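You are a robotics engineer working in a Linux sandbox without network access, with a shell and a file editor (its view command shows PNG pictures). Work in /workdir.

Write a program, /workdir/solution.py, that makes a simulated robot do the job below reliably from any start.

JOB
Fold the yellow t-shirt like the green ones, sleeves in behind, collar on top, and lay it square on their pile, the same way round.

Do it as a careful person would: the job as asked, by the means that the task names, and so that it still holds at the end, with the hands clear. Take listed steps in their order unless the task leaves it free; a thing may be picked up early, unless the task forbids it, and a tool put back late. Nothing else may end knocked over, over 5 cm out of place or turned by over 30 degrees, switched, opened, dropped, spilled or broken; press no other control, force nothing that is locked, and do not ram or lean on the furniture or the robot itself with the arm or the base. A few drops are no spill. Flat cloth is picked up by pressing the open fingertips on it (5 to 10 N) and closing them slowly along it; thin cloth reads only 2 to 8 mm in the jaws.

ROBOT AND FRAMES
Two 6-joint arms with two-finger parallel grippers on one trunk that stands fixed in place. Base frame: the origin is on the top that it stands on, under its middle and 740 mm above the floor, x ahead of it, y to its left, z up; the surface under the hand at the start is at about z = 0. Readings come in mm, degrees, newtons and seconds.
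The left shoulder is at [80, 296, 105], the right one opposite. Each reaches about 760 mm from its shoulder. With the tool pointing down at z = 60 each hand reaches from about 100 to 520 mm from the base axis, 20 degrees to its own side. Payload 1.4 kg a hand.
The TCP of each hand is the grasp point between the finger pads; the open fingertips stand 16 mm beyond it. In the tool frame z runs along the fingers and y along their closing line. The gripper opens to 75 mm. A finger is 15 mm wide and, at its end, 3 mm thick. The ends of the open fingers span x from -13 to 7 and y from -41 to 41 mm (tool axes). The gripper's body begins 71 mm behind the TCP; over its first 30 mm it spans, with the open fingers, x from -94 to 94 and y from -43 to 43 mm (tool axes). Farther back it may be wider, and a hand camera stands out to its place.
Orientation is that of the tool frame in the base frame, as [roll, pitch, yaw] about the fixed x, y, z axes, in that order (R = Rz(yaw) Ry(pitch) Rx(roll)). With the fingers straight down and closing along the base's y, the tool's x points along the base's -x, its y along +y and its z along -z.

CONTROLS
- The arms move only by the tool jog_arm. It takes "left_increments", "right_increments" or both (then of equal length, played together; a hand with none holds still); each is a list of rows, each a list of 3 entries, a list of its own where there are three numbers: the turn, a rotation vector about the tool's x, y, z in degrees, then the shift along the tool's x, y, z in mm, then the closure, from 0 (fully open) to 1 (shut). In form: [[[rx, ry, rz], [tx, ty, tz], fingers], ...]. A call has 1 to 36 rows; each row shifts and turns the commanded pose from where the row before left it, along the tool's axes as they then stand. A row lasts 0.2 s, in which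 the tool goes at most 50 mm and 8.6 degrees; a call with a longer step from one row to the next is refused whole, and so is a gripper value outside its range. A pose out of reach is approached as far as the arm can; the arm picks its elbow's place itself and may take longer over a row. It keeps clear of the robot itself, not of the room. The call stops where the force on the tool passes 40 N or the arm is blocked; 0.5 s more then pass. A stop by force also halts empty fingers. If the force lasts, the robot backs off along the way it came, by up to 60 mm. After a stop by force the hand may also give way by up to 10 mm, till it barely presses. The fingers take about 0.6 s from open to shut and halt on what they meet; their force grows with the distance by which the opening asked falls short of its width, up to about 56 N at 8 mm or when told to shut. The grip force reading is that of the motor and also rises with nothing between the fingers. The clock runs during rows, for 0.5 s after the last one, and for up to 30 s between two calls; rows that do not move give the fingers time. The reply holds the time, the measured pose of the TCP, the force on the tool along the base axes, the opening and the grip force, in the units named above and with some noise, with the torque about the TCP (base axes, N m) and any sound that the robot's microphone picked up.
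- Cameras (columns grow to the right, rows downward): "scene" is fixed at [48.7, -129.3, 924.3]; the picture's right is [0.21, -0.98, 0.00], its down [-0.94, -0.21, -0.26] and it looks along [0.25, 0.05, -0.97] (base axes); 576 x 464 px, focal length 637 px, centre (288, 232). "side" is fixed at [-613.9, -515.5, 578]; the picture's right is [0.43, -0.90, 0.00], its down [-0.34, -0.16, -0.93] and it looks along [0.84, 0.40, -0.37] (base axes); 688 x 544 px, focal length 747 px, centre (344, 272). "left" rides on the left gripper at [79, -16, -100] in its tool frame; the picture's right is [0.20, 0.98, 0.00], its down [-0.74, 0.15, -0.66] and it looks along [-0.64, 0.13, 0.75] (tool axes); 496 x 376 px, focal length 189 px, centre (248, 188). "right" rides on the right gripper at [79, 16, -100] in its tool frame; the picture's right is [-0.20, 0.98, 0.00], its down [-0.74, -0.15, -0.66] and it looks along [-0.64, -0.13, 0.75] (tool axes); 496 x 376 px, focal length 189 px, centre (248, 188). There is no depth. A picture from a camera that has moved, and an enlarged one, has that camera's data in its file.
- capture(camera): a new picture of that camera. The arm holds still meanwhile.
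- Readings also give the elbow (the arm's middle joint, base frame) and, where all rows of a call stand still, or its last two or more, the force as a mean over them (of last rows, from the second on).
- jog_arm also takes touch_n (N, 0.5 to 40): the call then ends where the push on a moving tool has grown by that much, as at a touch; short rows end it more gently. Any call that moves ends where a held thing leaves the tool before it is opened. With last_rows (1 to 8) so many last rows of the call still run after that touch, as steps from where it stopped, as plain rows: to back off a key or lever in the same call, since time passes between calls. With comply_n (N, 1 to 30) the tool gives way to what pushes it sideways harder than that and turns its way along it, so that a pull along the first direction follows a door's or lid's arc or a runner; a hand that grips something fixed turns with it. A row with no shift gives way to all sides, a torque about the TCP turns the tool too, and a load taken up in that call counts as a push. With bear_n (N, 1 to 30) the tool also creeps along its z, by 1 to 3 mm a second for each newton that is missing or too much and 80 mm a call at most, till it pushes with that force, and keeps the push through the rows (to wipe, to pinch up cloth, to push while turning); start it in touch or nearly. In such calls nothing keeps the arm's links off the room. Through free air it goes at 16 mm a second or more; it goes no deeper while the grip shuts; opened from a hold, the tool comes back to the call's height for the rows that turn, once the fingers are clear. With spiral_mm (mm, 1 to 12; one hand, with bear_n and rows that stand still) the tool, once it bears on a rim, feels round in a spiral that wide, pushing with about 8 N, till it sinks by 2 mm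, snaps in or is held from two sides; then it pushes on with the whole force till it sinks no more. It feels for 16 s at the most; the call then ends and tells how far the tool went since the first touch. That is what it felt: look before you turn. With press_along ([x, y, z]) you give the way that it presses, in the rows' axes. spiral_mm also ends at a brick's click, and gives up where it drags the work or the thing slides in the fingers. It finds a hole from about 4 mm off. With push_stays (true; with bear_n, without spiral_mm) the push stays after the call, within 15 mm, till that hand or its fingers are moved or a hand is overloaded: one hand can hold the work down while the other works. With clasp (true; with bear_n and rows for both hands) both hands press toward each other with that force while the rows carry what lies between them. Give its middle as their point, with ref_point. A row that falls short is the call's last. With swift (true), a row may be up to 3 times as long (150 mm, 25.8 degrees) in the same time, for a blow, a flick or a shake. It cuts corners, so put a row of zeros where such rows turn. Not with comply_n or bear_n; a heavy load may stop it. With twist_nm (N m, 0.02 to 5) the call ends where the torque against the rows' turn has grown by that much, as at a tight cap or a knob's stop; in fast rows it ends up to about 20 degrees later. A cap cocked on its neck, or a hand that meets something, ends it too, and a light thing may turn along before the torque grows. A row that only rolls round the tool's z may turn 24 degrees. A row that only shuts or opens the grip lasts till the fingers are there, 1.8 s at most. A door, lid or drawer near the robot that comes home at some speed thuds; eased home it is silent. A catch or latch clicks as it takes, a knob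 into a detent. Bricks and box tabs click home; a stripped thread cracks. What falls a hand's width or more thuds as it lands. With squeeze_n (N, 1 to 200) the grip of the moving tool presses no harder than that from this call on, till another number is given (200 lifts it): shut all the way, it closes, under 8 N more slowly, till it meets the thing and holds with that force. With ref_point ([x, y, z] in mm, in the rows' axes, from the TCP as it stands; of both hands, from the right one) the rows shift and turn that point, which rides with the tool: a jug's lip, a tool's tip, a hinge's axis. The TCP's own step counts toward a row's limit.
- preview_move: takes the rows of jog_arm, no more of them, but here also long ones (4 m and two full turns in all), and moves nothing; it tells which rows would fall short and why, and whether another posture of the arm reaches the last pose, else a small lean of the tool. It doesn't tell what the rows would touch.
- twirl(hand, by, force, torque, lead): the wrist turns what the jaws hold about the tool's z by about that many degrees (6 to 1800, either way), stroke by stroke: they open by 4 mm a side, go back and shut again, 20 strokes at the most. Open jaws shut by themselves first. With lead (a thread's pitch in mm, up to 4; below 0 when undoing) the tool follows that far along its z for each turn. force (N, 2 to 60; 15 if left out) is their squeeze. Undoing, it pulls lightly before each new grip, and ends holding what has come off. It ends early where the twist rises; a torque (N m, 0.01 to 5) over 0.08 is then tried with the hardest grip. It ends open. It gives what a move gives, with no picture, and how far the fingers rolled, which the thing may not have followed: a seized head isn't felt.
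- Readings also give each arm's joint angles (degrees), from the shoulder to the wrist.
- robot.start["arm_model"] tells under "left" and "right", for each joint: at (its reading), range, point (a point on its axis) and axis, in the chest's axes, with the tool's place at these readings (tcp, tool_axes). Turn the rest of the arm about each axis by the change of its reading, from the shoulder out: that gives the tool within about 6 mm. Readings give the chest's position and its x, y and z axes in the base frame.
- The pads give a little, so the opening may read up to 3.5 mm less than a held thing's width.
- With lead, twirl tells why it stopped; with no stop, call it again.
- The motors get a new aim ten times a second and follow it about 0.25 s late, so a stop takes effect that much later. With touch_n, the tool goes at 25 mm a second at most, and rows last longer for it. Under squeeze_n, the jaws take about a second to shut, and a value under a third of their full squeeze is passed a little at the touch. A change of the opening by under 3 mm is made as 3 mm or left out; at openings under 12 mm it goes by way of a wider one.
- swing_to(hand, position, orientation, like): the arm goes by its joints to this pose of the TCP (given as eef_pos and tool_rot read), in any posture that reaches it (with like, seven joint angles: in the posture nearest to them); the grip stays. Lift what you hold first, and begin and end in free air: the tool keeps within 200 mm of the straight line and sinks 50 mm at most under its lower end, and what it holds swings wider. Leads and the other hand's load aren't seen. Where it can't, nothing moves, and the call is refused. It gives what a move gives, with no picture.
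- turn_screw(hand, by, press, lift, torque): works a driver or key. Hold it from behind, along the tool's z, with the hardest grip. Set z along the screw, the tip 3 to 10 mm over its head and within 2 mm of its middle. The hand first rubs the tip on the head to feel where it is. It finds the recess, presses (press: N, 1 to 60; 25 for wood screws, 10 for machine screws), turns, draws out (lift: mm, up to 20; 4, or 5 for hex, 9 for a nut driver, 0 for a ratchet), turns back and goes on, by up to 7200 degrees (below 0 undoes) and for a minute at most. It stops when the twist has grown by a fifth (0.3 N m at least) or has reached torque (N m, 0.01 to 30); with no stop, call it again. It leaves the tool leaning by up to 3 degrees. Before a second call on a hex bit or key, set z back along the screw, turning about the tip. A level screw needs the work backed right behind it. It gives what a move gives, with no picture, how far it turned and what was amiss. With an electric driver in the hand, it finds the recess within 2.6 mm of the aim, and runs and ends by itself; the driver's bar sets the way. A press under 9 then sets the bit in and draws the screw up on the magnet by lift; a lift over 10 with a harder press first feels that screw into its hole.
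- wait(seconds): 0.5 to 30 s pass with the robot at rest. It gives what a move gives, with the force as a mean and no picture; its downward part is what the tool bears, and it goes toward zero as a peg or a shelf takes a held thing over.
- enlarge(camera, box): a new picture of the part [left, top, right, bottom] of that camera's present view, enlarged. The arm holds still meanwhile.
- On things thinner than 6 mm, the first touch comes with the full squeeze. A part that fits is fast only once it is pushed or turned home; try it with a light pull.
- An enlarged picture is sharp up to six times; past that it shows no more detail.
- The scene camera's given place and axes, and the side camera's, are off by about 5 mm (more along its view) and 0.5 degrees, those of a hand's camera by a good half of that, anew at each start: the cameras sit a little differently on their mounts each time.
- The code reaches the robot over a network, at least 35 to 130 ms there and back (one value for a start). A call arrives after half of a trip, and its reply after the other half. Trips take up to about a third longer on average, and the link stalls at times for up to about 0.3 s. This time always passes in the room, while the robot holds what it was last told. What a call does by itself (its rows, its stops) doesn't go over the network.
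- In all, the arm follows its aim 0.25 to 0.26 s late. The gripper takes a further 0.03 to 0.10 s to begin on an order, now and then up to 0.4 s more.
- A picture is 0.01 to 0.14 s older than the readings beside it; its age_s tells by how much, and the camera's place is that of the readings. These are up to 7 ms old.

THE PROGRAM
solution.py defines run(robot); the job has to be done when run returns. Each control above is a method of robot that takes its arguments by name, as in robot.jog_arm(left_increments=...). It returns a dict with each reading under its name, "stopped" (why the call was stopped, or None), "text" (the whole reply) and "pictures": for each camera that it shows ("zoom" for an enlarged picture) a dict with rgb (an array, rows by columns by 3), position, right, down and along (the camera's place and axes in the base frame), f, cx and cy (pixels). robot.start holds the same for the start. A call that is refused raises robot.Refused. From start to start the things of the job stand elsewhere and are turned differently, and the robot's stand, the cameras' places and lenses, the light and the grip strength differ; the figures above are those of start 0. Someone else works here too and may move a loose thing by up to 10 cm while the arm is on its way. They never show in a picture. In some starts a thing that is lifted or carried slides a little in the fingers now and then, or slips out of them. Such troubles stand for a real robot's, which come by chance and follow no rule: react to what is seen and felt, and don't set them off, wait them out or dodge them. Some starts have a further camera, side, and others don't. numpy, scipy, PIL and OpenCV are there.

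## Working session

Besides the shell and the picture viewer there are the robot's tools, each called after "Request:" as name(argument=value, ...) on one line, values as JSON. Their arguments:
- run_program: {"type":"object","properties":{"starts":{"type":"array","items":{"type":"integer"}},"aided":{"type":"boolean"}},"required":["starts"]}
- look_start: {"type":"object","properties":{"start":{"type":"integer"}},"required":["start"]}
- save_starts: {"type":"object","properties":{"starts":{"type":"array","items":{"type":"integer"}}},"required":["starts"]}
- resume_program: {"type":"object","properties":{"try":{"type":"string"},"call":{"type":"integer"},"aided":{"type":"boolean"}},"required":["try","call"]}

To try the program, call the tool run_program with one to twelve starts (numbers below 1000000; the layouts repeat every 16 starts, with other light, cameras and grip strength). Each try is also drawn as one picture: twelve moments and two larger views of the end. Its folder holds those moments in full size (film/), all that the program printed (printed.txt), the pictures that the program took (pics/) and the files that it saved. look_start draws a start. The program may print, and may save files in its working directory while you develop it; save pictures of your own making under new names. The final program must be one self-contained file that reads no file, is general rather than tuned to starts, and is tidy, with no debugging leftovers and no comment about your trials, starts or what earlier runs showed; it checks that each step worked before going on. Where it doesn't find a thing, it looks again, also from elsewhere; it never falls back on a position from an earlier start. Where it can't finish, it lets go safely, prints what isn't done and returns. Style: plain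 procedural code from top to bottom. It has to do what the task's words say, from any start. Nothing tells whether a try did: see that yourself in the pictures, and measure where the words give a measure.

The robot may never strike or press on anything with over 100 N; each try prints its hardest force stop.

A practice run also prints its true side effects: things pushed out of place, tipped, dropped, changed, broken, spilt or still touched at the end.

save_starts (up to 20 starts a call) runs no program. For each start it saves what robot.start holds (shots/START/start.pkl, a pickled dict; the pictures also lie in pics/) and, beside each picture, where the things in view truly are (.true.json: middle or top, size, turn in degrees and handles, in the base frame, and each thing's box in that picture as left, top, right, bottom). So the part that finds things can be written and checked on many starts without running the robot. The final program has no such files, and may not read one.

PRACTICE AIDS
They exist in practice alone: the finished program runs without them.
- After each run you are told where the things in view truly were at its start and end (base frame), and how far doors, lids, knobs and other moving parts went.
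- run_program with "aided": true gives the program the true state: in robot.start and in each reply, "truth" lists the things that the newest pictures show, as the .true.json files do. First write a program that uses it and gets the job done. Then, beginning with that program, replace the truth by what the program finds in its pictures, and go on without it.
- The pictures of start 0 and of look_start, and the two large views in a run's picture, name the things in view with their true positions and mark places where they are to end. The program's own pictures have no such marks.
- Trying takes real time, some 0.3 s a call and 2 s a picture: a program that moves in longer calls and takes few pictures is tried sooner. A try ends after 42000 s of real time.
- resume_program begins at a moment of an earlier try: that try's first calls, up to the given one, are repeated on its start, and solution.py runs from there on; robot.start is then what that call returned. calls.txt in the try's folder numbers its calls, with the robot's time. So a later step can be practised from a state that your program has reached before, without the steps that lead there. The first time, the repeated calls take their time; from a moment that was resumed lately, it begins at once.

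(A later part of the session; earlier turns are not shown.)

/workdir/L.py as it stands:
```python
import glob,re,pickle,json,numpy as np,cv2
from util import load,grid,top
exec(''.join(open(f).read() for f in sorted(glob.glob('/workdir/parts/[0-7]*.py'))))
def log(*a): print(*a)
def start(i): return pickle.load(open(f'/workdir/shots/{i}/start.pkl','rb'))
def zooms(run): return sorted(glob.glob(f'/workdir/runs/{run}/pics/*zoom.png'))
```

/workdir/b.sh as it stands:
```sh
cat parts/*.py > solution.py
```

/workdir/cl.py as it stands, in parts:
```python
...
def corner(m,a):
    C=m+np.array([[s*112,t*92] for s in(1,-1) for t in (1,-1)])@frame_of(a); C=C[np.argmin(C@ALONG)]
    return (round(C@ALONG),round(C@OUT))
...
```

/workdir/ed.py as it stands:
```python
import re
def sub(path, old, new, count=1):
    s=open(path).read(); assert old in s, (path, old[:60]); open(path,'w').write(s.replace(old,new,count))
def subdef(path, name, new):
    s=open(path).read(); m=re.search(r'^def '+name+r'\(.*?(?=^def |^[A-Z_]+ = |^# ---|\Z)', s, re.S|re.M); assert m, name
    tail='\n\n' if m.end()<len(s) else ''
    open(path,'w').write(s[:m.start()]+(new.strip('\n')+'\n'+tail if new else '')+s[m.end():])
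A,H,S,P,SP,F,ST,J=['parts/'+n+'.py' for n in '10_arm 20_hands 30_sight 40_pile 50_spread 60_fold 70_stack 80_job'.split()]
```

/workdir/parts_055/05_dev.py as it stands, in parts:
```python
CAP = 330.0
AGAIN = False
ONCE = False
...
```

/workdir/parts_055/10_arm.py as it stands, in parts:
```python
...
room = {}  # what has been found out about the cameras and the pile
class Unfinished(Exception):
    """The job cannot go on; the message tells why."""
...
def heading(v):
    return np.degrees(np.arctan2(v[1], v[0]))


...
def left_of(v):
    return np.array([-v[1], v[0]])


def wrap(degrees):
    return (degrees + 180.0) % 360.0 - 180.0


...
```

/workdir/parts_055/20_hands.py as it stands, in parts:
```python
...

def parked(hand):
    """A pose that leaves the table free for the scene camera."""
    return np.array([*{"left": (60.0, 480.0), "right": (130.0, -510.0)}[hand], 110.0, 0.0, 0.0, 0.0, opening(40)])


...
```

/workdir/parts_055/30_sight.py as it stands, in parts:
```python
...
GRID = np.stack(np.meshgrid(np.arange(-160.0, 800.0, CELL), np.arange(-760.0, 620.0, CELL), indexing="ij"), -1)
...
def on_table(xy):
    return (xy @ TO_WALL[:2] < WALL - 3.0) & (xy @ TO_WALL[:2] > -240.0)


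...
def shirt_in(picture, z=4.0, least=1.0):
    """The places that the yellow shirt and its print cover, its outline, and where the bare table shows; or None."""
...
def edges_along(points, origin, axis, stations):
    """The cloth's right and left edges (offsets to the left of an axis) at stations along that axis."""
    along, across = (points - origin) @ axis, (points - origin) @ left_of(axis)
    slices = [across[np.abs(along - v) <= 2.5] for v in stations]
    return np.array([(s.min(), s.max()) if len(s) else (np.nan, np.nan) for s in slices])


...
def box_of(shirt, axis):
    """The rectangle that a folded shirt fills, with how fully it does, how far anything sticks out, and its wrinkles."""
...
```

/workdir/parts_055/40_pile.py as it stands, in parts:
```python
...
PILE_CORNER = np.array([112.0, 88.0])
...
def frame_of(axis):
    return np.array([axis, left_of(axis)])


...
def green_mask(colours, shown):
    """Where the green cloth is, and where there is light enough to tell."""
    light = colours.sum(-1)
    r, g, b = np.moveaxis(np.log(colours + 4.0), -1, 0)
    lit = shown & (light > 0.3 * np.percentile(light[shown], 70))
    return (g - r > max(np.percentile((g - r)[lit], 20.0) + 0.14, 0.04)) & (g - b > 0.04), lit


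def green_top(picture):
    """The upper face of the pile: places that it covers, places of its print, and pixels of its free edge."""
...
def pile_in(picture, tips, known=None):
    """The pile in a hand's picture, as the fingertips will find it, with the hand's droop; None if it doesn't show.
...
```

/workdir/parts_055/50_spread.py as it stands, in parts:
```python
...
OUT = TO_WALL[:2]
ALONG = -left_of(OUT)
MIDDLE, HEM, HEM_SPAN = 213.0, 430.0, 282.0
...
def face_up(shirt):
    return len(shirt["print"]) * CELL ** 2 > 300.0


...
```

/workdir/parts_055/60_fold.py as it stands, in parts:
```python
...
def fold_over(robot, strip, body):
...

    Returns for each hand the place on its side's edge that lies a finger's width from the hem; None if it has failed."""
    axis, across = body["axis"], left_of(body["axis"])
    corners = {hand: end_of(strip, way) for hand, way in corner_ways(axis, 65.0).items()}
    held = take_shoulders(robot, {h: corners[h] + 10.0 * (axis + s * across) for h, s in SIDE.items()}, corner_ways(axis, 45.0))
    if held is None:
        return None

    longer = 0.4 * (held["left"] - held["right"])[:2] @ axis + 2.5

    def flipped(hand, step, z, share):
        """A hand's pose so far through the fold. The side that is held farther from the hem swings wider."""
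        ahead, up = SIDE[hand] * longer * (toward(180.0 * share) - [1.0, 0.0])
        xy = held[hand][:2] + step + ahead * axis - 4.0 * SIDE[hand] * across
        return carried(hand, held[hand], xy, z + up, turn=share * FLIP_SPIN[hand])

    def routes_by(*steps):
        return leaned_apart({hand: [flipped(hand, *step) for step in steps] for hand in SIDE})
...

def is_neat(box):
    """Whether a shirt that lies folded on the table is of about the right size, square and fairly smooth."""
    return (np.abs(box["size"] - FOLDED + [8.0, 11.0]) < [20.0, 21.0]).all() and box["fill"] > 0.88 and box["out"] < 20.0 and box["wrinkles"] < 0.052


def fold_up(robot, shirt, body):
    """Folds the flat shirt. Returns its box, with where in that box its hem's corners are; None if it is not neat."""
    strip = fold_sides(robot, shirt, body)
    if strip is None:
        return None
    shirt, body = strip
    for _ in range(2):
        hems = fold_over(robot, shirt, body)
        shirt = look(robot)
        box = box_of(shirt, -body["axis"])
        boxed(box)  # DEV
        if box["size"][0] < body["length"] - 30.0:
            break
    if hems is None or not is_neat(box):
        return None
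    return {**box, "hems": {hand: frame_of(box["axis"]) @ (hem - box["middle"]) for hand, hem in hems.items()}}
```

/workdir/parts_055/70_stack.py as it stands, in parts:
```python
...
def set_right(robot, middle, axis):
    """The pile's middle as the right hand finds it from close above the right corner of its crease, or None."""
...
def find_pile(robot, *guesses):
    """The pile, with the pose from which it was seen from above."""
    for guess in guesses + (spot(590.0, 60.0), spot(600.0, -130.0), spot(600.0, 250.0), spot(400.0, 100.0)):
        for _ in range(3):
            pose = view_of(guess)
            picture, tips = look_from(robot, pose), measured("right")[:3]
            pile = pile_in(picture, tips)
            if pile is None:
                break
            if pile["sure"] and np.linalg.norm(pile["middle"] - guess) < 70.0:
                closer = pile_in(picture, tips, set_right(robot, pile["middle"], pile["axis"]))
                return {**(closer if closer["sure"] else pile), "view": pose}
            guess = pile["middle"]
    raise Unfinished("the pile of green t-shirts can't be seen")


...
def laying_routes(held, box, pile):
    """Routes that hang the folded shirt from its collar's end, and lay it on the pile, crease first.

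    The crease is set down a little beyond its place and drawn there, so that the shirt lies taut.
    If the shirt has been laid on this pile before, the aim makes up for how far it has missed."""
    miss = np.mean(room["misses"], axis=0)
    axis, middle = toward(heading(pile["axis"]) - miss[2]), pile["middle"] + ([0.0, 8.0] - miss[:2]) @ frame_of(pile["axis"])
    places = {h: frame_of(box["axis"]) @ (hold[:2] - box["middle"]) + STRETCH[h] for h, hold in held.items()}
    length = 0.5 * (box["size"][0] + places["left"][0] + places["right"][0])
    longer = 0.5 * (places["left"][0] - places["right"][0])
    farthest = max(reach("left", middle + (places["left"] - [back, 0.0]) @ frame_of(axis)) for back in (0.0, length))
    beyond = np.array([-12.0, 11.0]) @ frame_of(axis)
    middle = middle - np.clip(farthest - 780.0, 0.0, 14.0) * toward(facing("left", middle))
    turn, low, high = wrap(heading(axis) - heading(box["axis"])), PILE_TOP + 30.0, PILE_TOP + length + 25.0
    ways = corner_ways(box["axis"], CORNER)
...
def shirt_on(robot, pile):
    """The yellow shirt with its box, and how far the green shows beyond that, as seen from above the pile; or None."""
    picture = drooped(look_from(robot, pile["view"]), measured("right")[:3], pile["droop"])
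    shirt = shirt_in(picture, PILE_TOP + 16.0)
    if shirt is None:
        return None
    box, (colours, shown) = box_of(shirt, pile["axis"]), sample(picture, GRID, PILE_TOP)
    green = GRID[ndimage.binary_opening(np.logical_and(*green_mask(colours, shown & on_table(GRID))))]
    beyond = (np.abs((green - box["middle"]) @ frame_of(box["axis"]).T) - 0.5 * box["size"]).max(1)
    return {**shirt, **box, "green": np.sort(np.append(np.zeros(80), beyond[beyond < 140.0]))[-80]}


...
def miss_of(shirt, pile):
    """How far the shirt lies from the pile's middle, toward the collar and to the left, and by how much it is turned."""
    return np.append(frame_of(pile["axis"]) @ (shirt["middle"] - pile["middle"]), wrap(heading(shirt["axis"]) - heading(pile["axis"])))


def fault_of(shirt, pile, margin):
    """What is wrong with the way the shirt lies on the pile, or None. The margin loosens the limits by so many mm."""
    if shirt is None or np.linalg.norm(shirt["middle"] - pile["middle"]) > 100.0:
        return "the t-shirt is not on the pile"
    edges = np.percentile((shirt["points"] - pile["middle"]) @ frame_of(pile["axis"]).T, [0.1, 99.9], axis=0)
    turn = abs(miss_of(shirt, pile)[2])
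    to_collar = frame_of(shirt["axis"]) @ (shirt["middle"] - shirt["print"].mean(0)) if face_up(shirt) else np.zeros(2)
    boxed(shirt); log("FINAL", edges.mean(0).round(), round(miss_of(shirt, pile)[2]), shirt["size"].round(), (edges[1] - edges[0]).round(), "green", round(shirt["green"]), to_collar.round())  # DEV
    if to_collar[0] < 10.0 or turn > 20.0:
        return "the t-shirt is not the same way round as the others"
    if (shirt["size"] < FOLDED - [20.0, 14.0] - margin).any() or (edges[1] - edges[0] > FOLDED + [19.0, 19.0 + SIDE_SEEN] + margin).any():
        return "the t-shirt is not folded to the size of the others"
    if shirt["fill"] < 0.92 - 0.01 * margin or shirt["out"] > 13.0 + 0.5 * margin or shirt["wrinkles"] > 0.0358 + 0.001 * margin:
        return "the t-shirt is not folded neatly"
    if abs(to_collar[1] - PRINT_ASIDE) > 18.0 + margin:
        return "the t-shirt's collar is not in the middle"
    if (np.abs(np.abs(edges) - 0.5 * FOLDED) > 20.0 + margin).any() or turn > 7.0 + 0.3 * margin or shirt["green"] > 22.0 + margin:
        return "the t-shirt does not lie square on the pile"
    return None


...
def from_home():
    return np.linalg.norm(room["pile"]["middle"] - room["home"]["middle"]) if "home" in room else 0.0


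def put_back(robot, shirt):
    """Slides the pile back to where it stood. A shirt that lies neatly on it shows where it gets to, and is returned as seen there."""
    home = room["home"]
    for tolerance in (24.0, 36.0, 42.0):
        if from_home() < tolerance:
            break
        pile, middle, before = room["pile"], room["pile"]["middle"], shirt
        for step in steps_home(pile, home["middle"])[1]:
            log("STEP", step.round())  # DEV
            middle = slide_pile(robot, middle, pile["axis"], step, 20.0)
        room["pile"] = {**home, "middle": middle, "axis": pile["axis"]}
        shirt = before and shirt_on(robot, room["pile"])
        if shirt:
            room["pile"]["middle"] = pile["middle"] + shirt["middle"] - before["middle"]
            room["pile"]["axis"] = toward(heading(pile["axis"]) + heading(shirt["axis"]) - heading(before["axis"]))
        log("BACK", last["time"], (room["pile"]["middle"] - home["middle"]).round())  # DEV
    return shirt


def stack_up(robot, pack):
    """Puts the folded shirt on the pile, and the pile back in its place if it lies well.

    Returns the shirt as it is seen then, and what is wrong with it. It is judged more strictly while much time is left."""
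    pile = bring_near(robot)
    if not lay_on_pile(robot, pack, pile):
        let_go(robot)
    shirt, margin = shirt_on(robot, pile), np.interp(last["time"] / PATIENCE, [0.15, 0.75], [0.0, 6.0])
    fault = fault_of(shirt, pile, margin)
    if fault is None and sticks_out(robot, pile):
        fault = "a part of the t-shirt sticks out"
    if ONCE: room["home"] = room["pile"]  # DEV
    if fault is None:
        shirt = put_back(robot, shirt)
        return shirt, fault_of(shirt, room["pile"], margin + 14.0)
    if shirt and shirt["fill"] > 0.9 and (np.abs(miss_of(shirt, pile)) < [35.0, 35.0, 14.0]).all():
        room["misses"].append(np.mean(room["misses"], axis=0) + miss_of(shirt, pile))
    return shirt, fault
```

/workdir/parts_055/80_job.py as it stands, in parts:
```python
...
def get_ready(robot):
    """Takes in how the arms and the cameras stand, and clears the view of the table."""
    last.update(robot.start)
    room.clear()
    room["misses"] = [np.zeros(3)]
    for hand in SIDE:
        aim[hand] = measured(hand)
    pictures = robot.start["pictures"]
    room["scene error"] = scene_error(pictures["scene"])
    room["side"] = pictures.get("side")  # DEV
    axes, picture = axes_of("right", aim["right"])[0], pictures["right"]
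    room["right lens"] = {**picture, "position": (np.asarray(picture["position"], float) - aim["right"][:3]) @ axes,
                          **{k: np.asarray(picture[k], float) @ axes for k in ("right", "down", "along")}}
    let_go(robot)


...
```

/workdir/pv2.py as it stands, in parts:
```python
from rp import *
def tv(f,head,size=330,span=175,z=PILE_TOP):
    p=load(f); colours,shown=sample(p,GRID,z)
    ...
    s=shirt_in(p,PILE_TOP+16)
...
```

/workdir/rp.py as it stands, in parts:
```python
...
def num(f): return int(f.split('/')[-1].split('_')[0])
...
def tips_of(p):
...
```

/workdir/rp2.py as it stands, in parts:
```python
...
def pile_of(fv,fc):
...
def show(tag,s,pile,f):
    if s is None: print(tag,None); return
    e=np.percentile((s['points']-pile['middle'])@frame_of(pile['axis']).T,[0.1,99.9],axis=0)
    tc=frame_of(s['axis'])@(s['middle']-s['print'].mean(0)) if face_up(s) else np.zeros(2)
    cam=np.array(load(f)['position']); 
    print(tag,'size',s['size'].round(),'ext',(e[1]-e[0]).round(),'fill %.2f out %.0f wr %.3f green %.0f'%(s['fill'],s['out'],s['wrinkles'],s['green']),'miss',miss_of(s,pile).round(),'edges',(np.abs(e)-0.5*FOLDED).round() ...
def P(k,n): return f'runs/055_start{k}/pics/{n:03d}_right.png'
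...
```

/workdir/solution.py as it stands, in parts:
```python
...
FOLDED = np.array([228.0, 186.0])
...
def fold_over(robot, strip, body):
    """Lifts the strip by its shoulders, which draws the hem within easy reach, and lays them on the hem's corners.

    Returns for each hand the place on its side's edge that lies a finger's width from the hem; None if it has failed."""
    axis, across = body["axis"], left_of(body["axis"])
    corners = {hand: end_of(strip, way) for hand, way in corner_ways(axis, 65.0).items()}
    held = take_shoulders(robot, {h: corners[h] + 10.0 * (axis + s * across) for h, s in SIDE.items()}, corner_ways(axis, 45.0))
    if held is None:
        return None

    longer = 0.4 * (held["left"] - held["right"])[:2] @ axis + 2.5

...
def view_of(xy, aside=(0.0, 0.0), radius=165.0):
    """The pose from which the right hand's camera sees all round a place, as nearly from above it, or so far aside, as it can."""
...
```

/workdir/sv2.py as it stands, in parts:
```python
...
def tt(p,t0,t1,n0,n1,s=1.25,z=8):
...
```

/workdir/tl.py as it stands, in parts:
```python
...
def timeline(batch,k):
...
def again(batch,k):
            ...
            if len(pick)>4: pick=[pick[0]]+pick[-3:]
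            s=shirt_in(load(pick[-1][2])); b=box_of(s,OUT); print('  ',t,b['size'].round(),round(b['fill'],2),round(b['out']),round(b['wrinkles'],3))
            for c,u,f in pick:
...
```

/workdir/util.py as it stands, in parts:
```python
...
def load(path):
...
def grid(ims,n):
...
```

```bash
cd /workdir; python - <<'E'
from rp2 import *
for n in (371,373,391,582,595,1224,1226,1228,1232,1238,1244,1252):
    p=load(P(401,n)); t=tips_of(p); pile=pile_in(p,t); c,pr,e=green_top(p); print('    ',n,c.mean(0).round(),(frame_of(pile['axis'])@(c.mean(0)-pr.mean(0))).round(),len(c)*4)
E
grep -h '^PILE' runs/05[0-2]_*/log.txt | grep False | awk '{print $(NF-1)}' | sort -n | tr '\n' ' '; grep -h '^PILE' runs/05[0-2]_*/log.txt | grep -c True
```

```text
PILE 0.0 [ 424.3 -491.4   67.5   -0.    -5.1    5.9] 1.3 False
     371 [ 403. -468.] [61.  0.] 25936
PILE 0.0 [ 395.8 -500.6   67.7   -2.2    1.5   10.7] 1.6 True
     373 [ 402. -488.] [42.  1.] 35056
PILE 0.0 [ 393.5 -361.6   61.5   -3.4   -1.1    4.4] 1.8 True
     391 [ 381. -336.] [40.  1.] 35372
PILE 0.0 [ 397.3 -394.4   72.2   -6.7   -3.7   -1.6] 2.7 True
     582 [ 375. -362.] [33. -1.] 36472
PILE 0.0 [ 420.1 -309.    65.1   -1.3   -6.3  -21.1] 4.7 True
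     595 [ 379. -305.] [37.  3.] 36976
PILE 0.0 [ 507.1 -377.   148.6   -5.9  -27.3 -150.4] 13.7 False
     1224 [ 391. -378.] [ 19. -50.] 39532
PILE 0.0 [ 484.1 -439.6  155.3  -13.2  -32.  -134.4] 4.6 False
     1226 [ 390. -387.] [  7. -50.] 37040
PILE 0.0 [ 413.  -364.    64.9    4.    -6.6  -30.4] 11.1 False
     1228 [ 386. -386.] [49. 11.] 38676
PILE 0.0 [ 438.1 -348.7   63.8    6.9  -12.4  -47. ] 9.7 False
     1232 [ 386. -385.] [49. 12.] 38632
PILE 0.0 [ 393.7 -408.2   68.2   -5.3   -0.2  -19.1] 11.1 False
     1238 [ 394. -385.] [49.  8.] 39176
PILE 0.0 [ 552.  -441.7  155.2  -12.5  -32.6 -155.1] 10.6 False
     1244 [ 398. -385.] [  7. -50.] 38100
PILE 0.0 [ 423.8 -355.9   64.9    5.5   -9.1  -36.1] 9.6 False
     1252 [ 386. -385.] [49. 11.] 38656
1.3 2.7 4.0 95
```

```bash
cd /workdir; python - <<'E' | grep -v '^BOX'
from tl import *
ims=[]
for k,n0,n1 in((400,533,560),(408,196,222),(400,111,133),(405,1125,1149),(405,1560,1581),(409,1034,1053),(410,1492,1506)):
    T,_,_=timeline('055',k); row=[(c,t,f) for c,t,f in T if n0<num(f)<n1]
    print(k,[(num(f),f.split('_')[-1][0],t) for c,t,f in row])
    row=[r for r in row if 'scene' in r[2] or json.load(open(r[2][:-4]+'.json'))['position'][2]<170]
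    if len(row)>9: row=row[:3]+row[-6:]
    for c,t,f in row:
        im=tt(load(f),20,420,20,420,400/220)[:220,:220].copy() if 'scene' in f else cv2.resize(cv2.imread(f)[:300,80:420],(220,220))
        cv2.putText(im,f'{k} {t:.0f} {f.split("_")[-1][0]}',(3,16),0,0.5,(0,0,255),2); ims.append(im)
    while len(ims)%9: ims.append(np.zeros((220,220,3),np.uint8))
cv2.imwrite('v/a.png',grid(ims,9))
E
```

```text
400 [(535, 's', 874.6), (538, 'l', 879.1), (539, 'r', 879.2), (544, 'r', 884.9), (549, 'r', 890.6), (556, 'r', 907.1), (558, 's', 910.6)]
408 [(197, 'l', 295.7), (200, 'l', 297.9), (202, 'l', 300.1), (216, 'r', 318.4), (218, 's', 321.7)]
400 [(112, 's', 152.5), (115, 'l', 157.0), (116, 'r', 157.0), (122, 'r', 162.8)]
405 [(1127, 'r', 2017.4), (1129, 's', 2020.4), (1132, 'l', 2025.0), (1133, 'r', 2025.1), (1135, 'l', 2027.4), (1140, 'r', 2033.4)]
405 [(1561, 's', 2806.9), (1564, 'l', 2811.7), (1565, 'r', 2811.7), (1567, 'l', 2814.0), (1572, 'l', 2820.3)]
409 [(1036, 'r', 1938.4), (1038, 's', 1941.3), (1041, 'l', 1946.0), (1042, 'r', 1946.1), (1044, 'l', 1948.3)]
410 [(1493, 's', 2813.0), (1496, 'l', 2818.3), (1497, 'r', 2818.4)]
```

View /workdir/v/a.png

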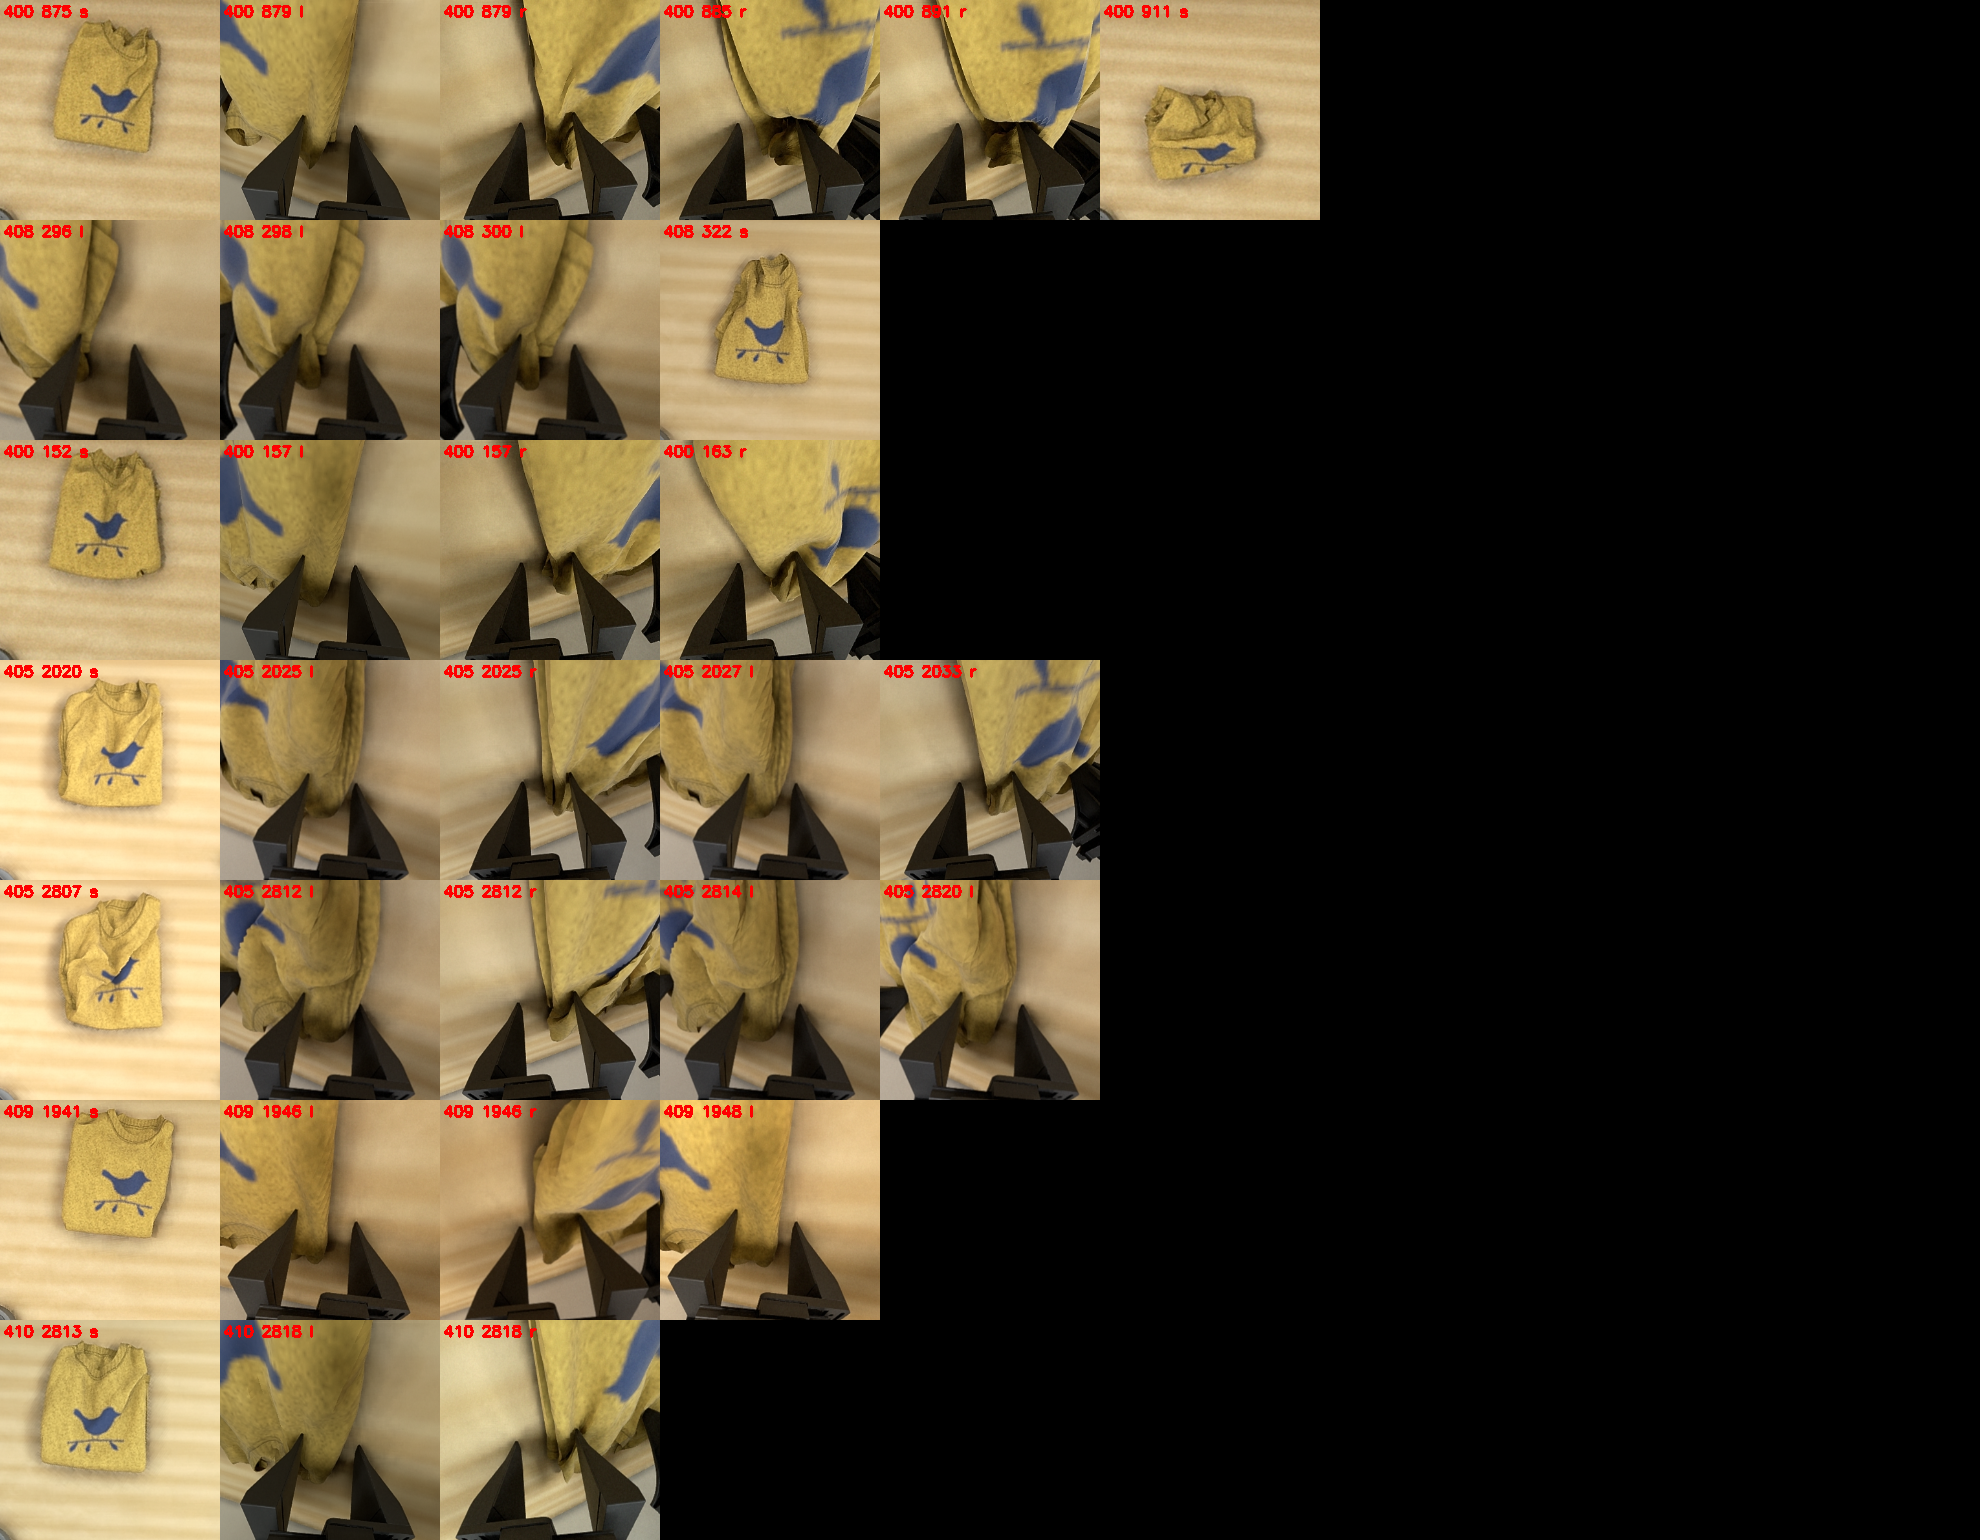

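```bash
cd /workdir; python - <<'E' | grep -v '^BOX'
from tl import *
ims=[]
for k in range(400,412):
    T,_,_=timeline('055',k)
    Z=[json.load(open(f[:-4]+'.json'))['position'][2] for c,t,f in T]
    for i in range(1,len(T)-2):
        if 'scene' in T[i][2] and 'right' in T[i+1][2] and Z[i+1]>400:
            j=i+1
            while j<len(T) and 'right' in T[j][2]: j+=1
            if j>=len(T): continue
            a,b=shirt_in(load(T[i][2])),shirt_in(load(T[j][2]))
            A,B=box_of(a,OUT),box_of(b,OUT)
            print(k,round(T[i][1]),A['size'].round(),'%.2f %.0f %.3f'%(A['fill'],A['out'],A['wrinkles']),'->',B['size'].round(),'%.2f %.0f %.3f'%(B['fill'],B['out'],B['wrinkles']),(B['middle']-A['middle']).round())
            im=tt(load(T[i][2]),50,380,100,430,330/220)[:220,:220].copy(); cv2.putText(im,f'{k} {T[i][1]:.0f}',(3,16),0,0.5,(0,0,255),2); ims.append(im)
cv2.imwrite('v/a.png',grid(ims,9))
E
```

```text
400 142 [222. 188.] 0.95 8 0.033 -> [221. 188.] 0.95 10 0.035 [ 1. -0.]
400 366 [221. 185.] 0.98 10 0.035 -> [221. 185.] 0.98 10 0.036 [-0.  0.]
400 571 [204. 180.] 0.96 10 0.036 -> [204. 180.] 0.96 11 0.035 [ 0. -0.]
400 865 [217. 171.] 0.97 8 0.030 -> [218. 171.] 0.97 8 0.032 [ 0. -0.]
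400 1082 [216. 180.] 0.98 8 0.033 -> [216. 180.] 0.98 8 0.032 [ 0. -0.]
400 1691 [221. 175.] 0.99 11 0.023 -> [221. 174.] 0.99 11 0.023 [-0.  0.]
401 610 [226. 188.] 0.98 10 0.026 -> [226. 188.] 0.98 10 0.026 [-0.  0.]
401 980 [223. 184.] 0.99 8 0.022 -> [223. 185.] 0.99 9 0.022 [-0. -0.]
402 285 [219. 184.] 0.99 8 0.026 -> [219. 184.] 0.99 8 0.026 [-0. -0.]
402 1098 [222. 183.] 0.97 11 0.023 -> [222. 183.] 0.97 11 0.023 [-0.  0.]
403 287 [225. 187.] 0.98 9 0.030 -> [224. 188.] 0.98 10 0.030 [-0.  0.]
404 170 [223. 188.] 0.96 9 0.037 -> [222. 189.] 0.96 11 0.037 [ 0. -1.]
405 671 [220. 177.] 0.95 14 0.048 -> [220. 177.] 0.95 14 0.048 [0. 0.]
405 971 [221. 172.] 0.97 13 0.036 -> [221. 172.] 0.97 13 0.037 [0. 0.]
405 1461 [222. 182.] 0.98 8 0.029 -> [222. 182.] 0.98 8 0.030 [ 0. -0.]
405 2009 [222. 184.] 0.97 9 0.035 -> [222. 184.] 0.97 9 0.035 [-0. -0.]
405 2504 [214. 185.] 0.97 10 0.043 -> [214. 185.] 0.97 10 0.043 [0. 0.]
405 2797 [232. 180.] 0.95 10 0.047 -> [232. 180.] 0.95 9 0.047 [-0. -0.]
405 3232 [216. 180.] 0.97 11 0.033 -> [216. 180.] 0.98 11 0.033 [ 0. -0.]
406 127 [227. 179.] 0.99 9 0.021 -> [227. 179.] 0.99 9 0.022 [ 0. -0.]
407 134 [222. 175.] 0.98 12 0.025 -> [222. 175.] 0.98 13 0.025 [ 0. -0.]
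408 270 [228. 174.] 0.97 13 0.025 -> [228. 174.] 0.97 13 0.025 [-0.  0.]
408 1736 [223. 177.] 0.97 11 0.024 -> [223. 177.] 0.97 11 0.023 [-0. -0.]
409 618 [211. 174.] 0.98 8 0.020 -> [211. 174.] 0.98 8 0.020 [-0.  0.]
409 1272 [208. 186.] 0.95 18 0.038 -> [208. 186.] 0.95 18 0.037 [0. 0.]
409 1932 [219. 181.] 0.99 8 0.026 -> [219. 181.] 0.99 8 0.026 [-0. -0.]
409 3085 [224. 181.] 0.98 11 0.024 -> [224. 181.] 0.98 11 0.024 [ 0. -0.]
410 133 [217. 182.] 0.99 9 0.027 -> [217. 182.] 0.99 10 0.027 [0. 0.]
410 467 [220. 186.] 0.99 10 0.033 -> [220. 186.] 0.99 10 0.033 [ 0. -0.]
410 1310 [217. 178.] 0.97 10 0.035 -> [217. 178.] 0.97 10 0.035 [ 0. -0.]
410 1577 [221. 183.] 0.97 13 0.034 -> [221. 183.] 0.97 14 0.033 [ 0. -0.]
410 2421 [225. 182.] 0.98 9 0.028 -> [225. 182.] 0.98 9 0.028 [ 0. -0.]
410 2802 [223. 187.] 0.98 8 0.027 -> [224. 187.] 0.98 8 0.027 [-0. -0.]
411 141 [222. 176.] 0.98 8 0.029 -> [222. 176.] 0.98 8 0.028 [-0. -0.]
```

View /workdir/v/a.png

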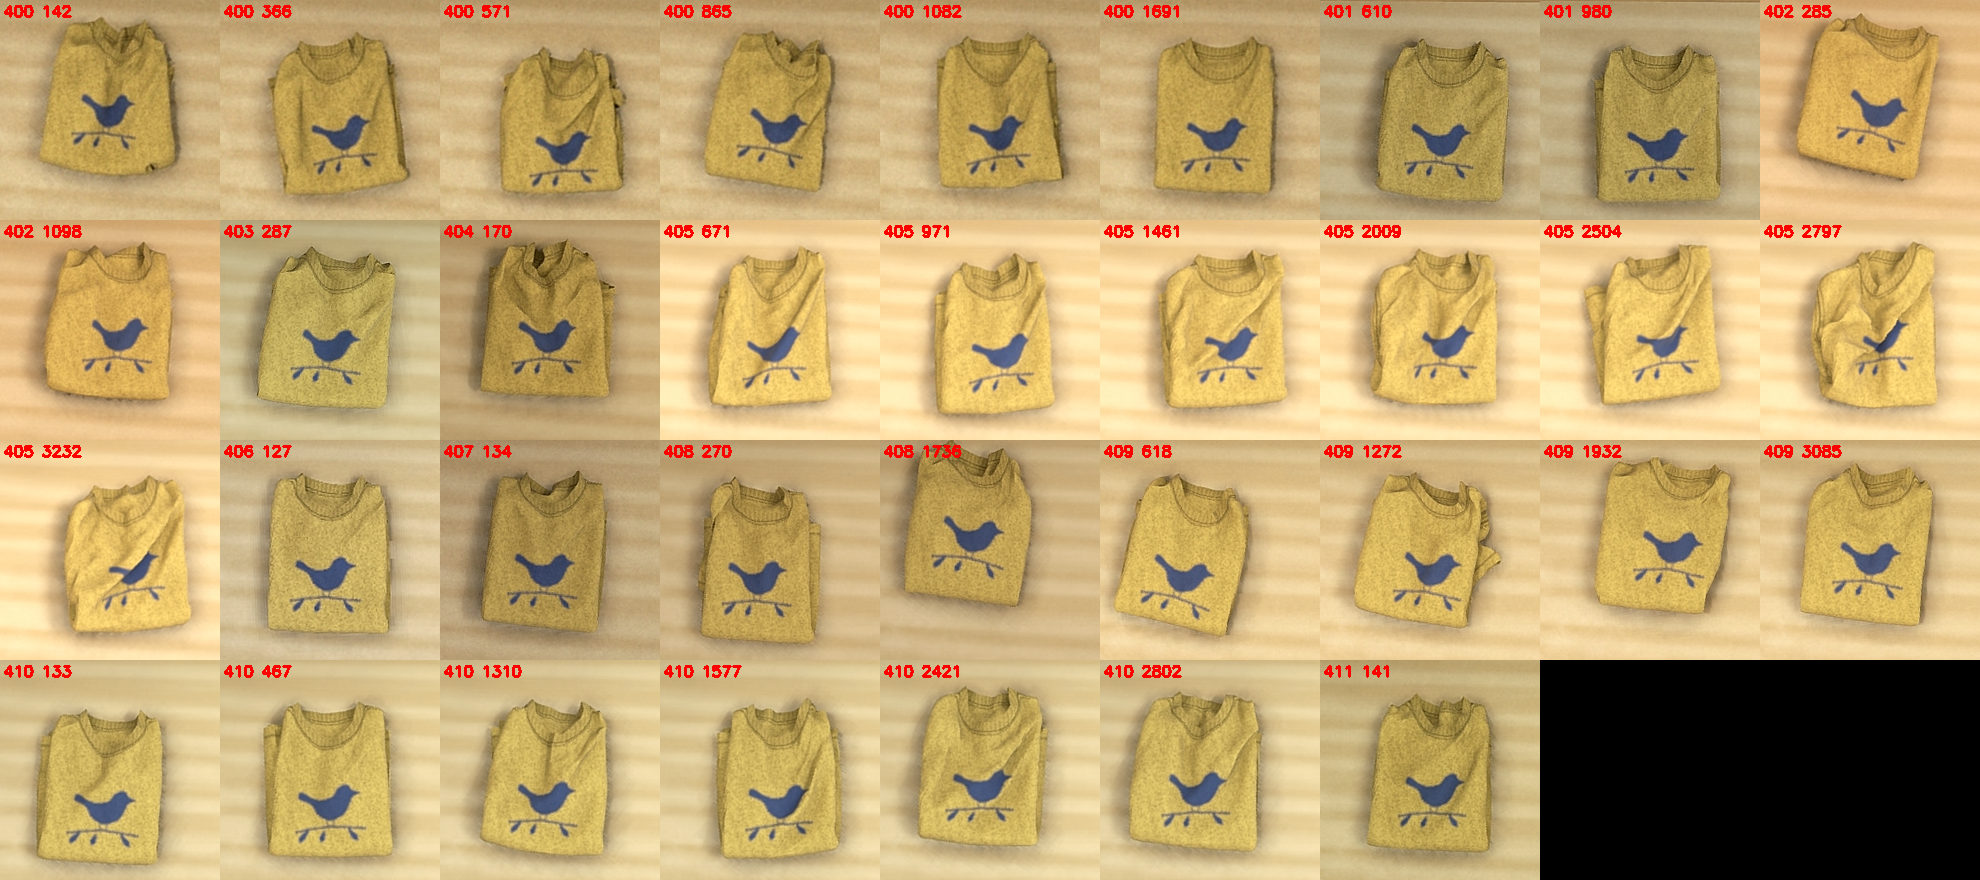

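```bash
cd /workdir; python - <<'E' | grep -v '^BOX'
from tl import *
res={400:['hem','turn+11','turn+6','lost','turn+7','ok'],401:['right20','short'],402:['collar','ok'],403:['ok'],404:['ok'],405:['left','left','turn+15','hem','turn+12','hem','ok'],406:['ok'],407:['ok'],408:['lost','ok'],409:['ahead','sleeve','hem','ok'],410:['ok','ok','ok','ok','ok','hem'],411:['ok']}
for k in range(400,412):
    T,_,_=timeline('055',k); n=0
    Z=[json.load(open(f[:-4]+'.json'))['position'][2] for c,t,f in T]
    for i in range(1,len(T)-2):
        if 'scene' in T[i][2] and 'right' in T[i+1][2] and Z[i+1]>400:
            if all('right' in x[2] for x in T[i+1:]): continue
            a=shirt_in(load(T[i][2])); A=box_of(a,OUT); ax=A['axis']
            offs=np.array([-70,-62,-54,54,62,70.])
            E=edges_along(a['points'],A['middle'],-left_of(ax),-offs)   # offs: to the left
            r,l=E[:3].mean(0),E[3:].mean(0)
            pr=frame_of(ax)@(a['print'].mean(0)-A['middle'])
            print(k,round(T[i][1]),'turn %4.0f'%wrap(heading(ax)-heading(OUT)),'shoulder r-l %4.0f crease r-l %4.0f len r %4.0f l %4.0f'%(r[1]-l[1],r[0]-l[0],r[1]-r[0],l[1]-l[0]),'print',pr.round(),res[k][n]); n+=1
E
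```

```text
400 142 turn   -4 shoulder r-l   -7 crease r-l   -1 len r  210 l  216 print [-19.  -1.] hem
400 366 turn    7 shoulder r-l   10 crease r-l    0 len r  219 l  209 print [-27. -11.] turn+11
400 571 turn    2 shoulder r-l   13 crease r-l   -2 len r  203 l  188 print [-38.  -7.] turn+6
400 865 turn   -9 shoulder r-l    1 crease r-l   -1 len r  212 l  211 print [-25. -18.] lost
400 1082 turn    4 shoulder r-l    7 crease r-l    1 len r  215 l  209 print [-32.  -2.] turn+7
400 1691 turn   -1 shoulder r-l    9 crease r-l   -4 len r  227 l  214 print [-28.  -9.] ok
401 610 turn   -5 shoulder r-l    1 crease r-l   -2 len r  223 l  220 print [-27.  -1.] right20
401 980 turn    0 shoulder r-l   -4 crease r-l    3 len r  220 l  226 print [-30.  -5.] short
402 285 turn  -12 shoulder r-l   10 crease r-l   -2 len r  225 l  213 print [-19. -24.] collar
402 1098 turn   -4 shoulder r-l    6 crease r-l   -2 len r  222 l  214 print [-19. -22.] ok
403 287 turn   -7 shoulder r-l   11 crease r-l    7 len r  223 l  219 print [-24.  -9.] ok
404 170 turn   -2 shoulder r-l  -14 crease r-l   -0 len r  205 l  219 print [-24.  -4.] ok
405 671 turn    1 shoulder r-l   41 crease r-l    3 len r  227 l  189 print [-25. -15.] left
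405 971 turn    4 shoulder r-l   28 crease r-l   -1 len r  222 l  193 print [-23. -19.] left
405 1461 turn    2 shoulder r-l   22 crease r-l    3 len r  224 l  205 print [-22. -17.] turn+15
405 2009 turn    1 shoulder r-l   18 crease r-l   -7 len r  224 l  199 print [-22. -23.] hem
405 2504 turn    7 shoulder r-l   39 crease r-l    1 len r  222 l  184 print [-27. -14.] turn+12
405 2797 turn    3 shoulder r-l   34 crease r-l  -13 len r  240 l  192 print [-16. -19.] hem
405 3232 turn    4 shoulder r-l   21 crease r-l    1 len r  218 l  197 print [-21. -14.] ok
406 127 turn    0 shoulder r-l   -6 crease r-l   -4 len r  225 l  227 print [-28.   2.] ok
407 134 turn   -4 shoulder r-l    2 crease r-l   -6 len r  225 l  217 print [-28.  -3.] ok
408 270 turn   -3 shoulder r-l  -23 crease r-l   -2 len r  209 l  230 print [-21.   0.] lost
408 1736 turn   -6 shoulder r-l  -13 crease r-l   -4 len r  210 l  219 print [-16. -11.] ok
409 618 turn  -14 shoulder r-l   -6 crease r-l   -0 len r  202 l  208 print [-32.  -7.] ahead
409 1272 turn  -15 shoulder r-l   -1 crease r-l   10 len r  199 l  209 print [-22. -19.] sleeve
409 1932 turn   -9 shoulder r-l   13 crease r-l    7 len r  220 l  214 print [-13. -22.] hem
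409 3085 turn   -7 shoulder r-l   19 crease r-l   -1 len r  224 l  205 print [-20. -12.] ok
410 133 turn   -3 shoulder r-l    9 crease r-l   -1 len r  224 l  214 print [-27. -13.] ok
410 467 turn    2 shoulder r-l   10 crease r-l   -5 len r  226 l  211 print [-31.  -6.] ok
410 1310 turn   -4 shoulder r-l   15 crease r-l   -6 len r  220 l  199 print [-29.  -5.] ok
410 1577 turn    2 shoulder r-l    5 crease r-l    4 len r  216 l  215 print [-30.  -4.] ok
410 2421 turn   -3 shoulder r-l    7 crease r-l   -3 len r  225 l  215 print [-28.  -4.] ok
410 2802 turn   -5 shoulder r-l    9 crease r-l   -1 len r  226 l  215 print [-26.  -7.] hem
411 141 turn   -3 shoulder r-l    9 crease r-l   -1 len r  221 l  211 print [-23.  -9.] ok
```

```bash
cd /workdir; python - <<'E'
from ed import *
import json
# learned corrections
sub(H,'''def parked(hand):''','''def offset_for(errors):
    """How far to aim off, given the errors of one kind that the cameras have shown so far."""
    return np.sum(room[errors], axis=0) / (len(room[errors]) - 0.5)


def parked(hand):''')
sub(F,'''@ axis + 2.5
''','''@ axis + 2.5 + 0.25 * np.clip(offset_for("skews"), -32.0, 32.0)
''')
sub(F,'''def is_neat(box):''','''def skew_of(shirt, box):
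    """How much farther out the right shoulder of a folded shirt lies than its left."""
    ends = edges_along(shirt["points"], box["middle"], -left_of(box["axis"]), [70.0, 62.0, 54.0, -54.0, -62.0, -70.0])[:, 1]
    return np.nan_to_num(ends[:3].mean() - ends[3:].mean())


def is_neat(box):''')
print(open(F).read().split('def fold_up')[1])
sub(ST,'''    miss = np.mean(room["misses"], axis=0)
''','''    miss = offset_for("misses")
''')
sub(ST,'([0.0, 8.0] - miss[:2])','([3.0, 8.0] - miss[:2])')
sub(ST,'''    green = GRID[ndimage.binary_opening(np.logical_and(*green_mask(colours, shown & on_table(GRID))))]
    beyond = (np.abs((green - box["middle"]) @ frame_of(box["axis"]).T) - 0.5 * box["size"]).max(1)
    return {**shirt, **box, "green": np.sort(np.append(np.zeros(80), beyond[beyond < 140.0]))[-80]}
''','''    green = ndimage.binary_opening(np.logical_and(*green_mask(colours, shown & on_table(GRID))))
    green &= ndimage.binary_propagation(shirt["mask"], mask=green | ndimage.binary_dilation(shirt["mask"], iterations=6))
    beyond = (np.abs((GRID[green] - box["middle"]) @ frame_of(box["axis"]).T) - 0.5 * box["size"]).max(1)
    return {**shirt, **box, "green": np.sort(np.append(np.zeros(80), beyond))[-80]}
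''')
sub(ST,'''def fault_of(shirt, pile, margin):''','''def from_print(shirt):
    """How far the shirt's middle lies from its print, toward the collar and to the left."""
    return frame_of(shirt["axis"]) @ (shirt["middle"] - shirt["print"].mean(0)) if face_up(shirt) else np.zeros(2)


def fault_of(shirt, pile, margin):''')
sub(ST,'''    turn = abs(miss_of(shirt, pile)[2])
    to_collar = frame_of(shirt["axis"]) @ (shirt["middle"] - shirt["print"].mean(0)) if face_up(shirt) else np.zeros(2)
''','''    turn, to_collar = abs(miss_of(shirt, pile)[2]), from_print(shirt)
''')
sub(ST,'''    if shirt and shirt["fill"] > 0.9 and (np.abs(miss_of(shirt, pile)) < [35.0, 35.0, 14.0]).all():
        room["misses"].append(np.mean(room["misses"], axis=0) + miss_of(shirt, pile))
''','''    if shirt and shirt["fill"] > 0.9 and from_print(shirt)[0] > 8.0 and (np.abs(miss_of(shirt, pile)) < [35.0, 35.0, 14.0]).all():
        room["misses"].append(offset_for("misses") + miss_of(shirt, pile))
''')
sub(ST,'''        shirt = put_back(robot, shirt)
        return shirt, fault_of(shirt, room["pile"], margin + 14.0)
''','''        moved = put_back(robot, shirt)
        # Wrinkles shade differently in another light, so they are not judged again.
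        return moved, fault_of(moved and {**moved, "wrinkles": shirt["wrinkles"]}, room["pile"], margin + 14.0)
''')
sub(ST,'''    """The pile, with the pose from which it was seen from above."""''','''    """The pile, with the pose from which it was seen from above. One that has lost its outline is found by its corner."""''')
sub(ST,'''    raise Unfinished("the pile of green t-shirts can't be seen")
''','''    middle = set_right(robot, room["pile"]["middle"], room["pile"]["axis"]) if "pile" in room else None
    if middle is None:
        raise Unfinished("the pile of green t-shirts can't be seen")
    return {**room["pile"], "middle": middle}
''')
sub(ST,'''def stack_up(robot, pack):''','''def in_the_way():
    """Whether the pile has been slid to where the shirt's sleeve comes to lie when it is spread out."""
    return from_home() > 24.0 and (room["pile"]["middle"] + PILE_CORNER @ frame_of(room["pile"]["axis"])) @ ALONG < MIDDLE + 210.0


def stack_up(robot, pack):''')
sub(ST,'''    if ONCE: room["home"] = room["pile"]  # DEV
''','''    if ONCE: room["home"] = room["pile"]  # DEV
    if FORCE and in_the_way() and not room.get("forced"): room["forced"] = fault = "forced, was " + str(fault)  # DEV
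''')
sub(J,'''    room["misses"] = [np.zeros(3)]
''','''    room.update(misses=[np.zeros(3)], skews=[0.0])
    room["skews"] = [0.5 * PRESET.get(tuple(np.round(robot.start["pictures"]["scene"]["position"], 1).tolist()), 0.0)]  # DEV
''')
sub(J,'''        if shirt:
            take_off''','''        if in_the_way():
            put_back(robot, None)
            shirt = shirt and shirt_on(robot, room["pile"])
        if shirt:
            take_off''')
pre={tuple(json.load(open(f'runs/055_start{k}/pics/000_scene.json'))['position']):v for k,v in((405,26.),(408,-20.),(404,-18.))}
sub('parts/05_dev.py','CAP = 330.0\n',f'CAP = 390.0\nFORCE = True\nPRESET = {pre}\n')
E
head -4 parts/05_dev.py
```

```text
(robot, shirt, body):
    """Folds the flat shirt. Returns its box, with where in that box its hem's corners are; None if it is not neat."""
    strip = fold_sides(robot, shirt, body)
    if strip is None:
        return None
    shirt, body = strip
    for _ in range(2):
        hems = fold_over(robot, shirt, body)
        shirt = look(robot)
        box = box_of(shirt, -body["axis"])
        boxed(box)  # DEV
        if box["size"][0] < body["length"] - 30.0:
            break
    if hems is None or not is_neat(box):
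        return None
    return {**box, "hems": {hand: frame_of(box["axis"]) @ (hem - box["middle"]) for hand, hem in hems.items()}}

CAP = 390.0
FORCE = True
PRESET = {(63.4, -23.3, 936.4): 26.0, (230.2, -41.6, 979.4): -20.0, (224.0, 25.9, 975.9): -18.0}
AGAIN = False
```

```bash
cd /workdir; python - <<'E'
from ed import *
sub(F,'''    if hems is None or not is_neat(box):
        return None
''','''    if hems and box["fill"] > 0.92 and (np.abs(box["size"] - FOLDED) < 30.0).all():
        log("SKEW", round(skew_of(shirt, box)), "offset", round(offset_for("skews")))  # DEV
        room["skews"].append(offset_for("skews") + skew_of(shirt, box) - 3.0)
    if hems is None or not is_neat(box):
        return None
''')
sub(F,'''    Returns for each hand the place on its side's edge that lies a finger's width from the hem; None if it has failed."""''','''    If the shoulders have come to lie askew before, the hands make up for that.
    Returns for each hand the place on its side's edge that lies a finger's width from the hem; None if it has failed."""''')
sub(ST,'''    return {**room["pile"], "middle": middle}
''','''    return {**room["pile"], "middle": middle, "view": view_of(middle)}
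''')
E
sh b.sh; python -m pyflakes solution.py 2>/dev/null | head; python - <<'E' | grep -v '^PILE\|^BOX\|^FINAL'
import rp2,L
from rp2 import *
for k,v,c,ns in ((410,96,99,(158,360,779,928)),(410,1294,1296,(1314,)),(406,101,None,(175,)),(411,98,101,(165,)),(405,None,None,())):
    if v is None: continue
    pile={**pile_of(P(k,v),c and P(k,c)),'view':None}
    for n in ns:
        p=load(P(k,n)); L.look_from=lambda r,v:p; L.measured=lambda h:np.append(tips_of(p),[0,0,0,0])
        s=L.shirt_on(None,pile); print(k,n,'green',round(s['green']),from_print(s).round(),round(skew_of(s,s)))
E
```

```text
410 158 green 8 [28. 11.] -8
410 360 green 13 [31.  3.] 0
410 779 green 11 [27. 10.] 3
410 928 green 6 [33.  3.] 9
410 1314 green 0 [18. 10.] -12
406 175 green 26 [29.  9.] -8
411 165 green 12 [21. 19.] -4
```

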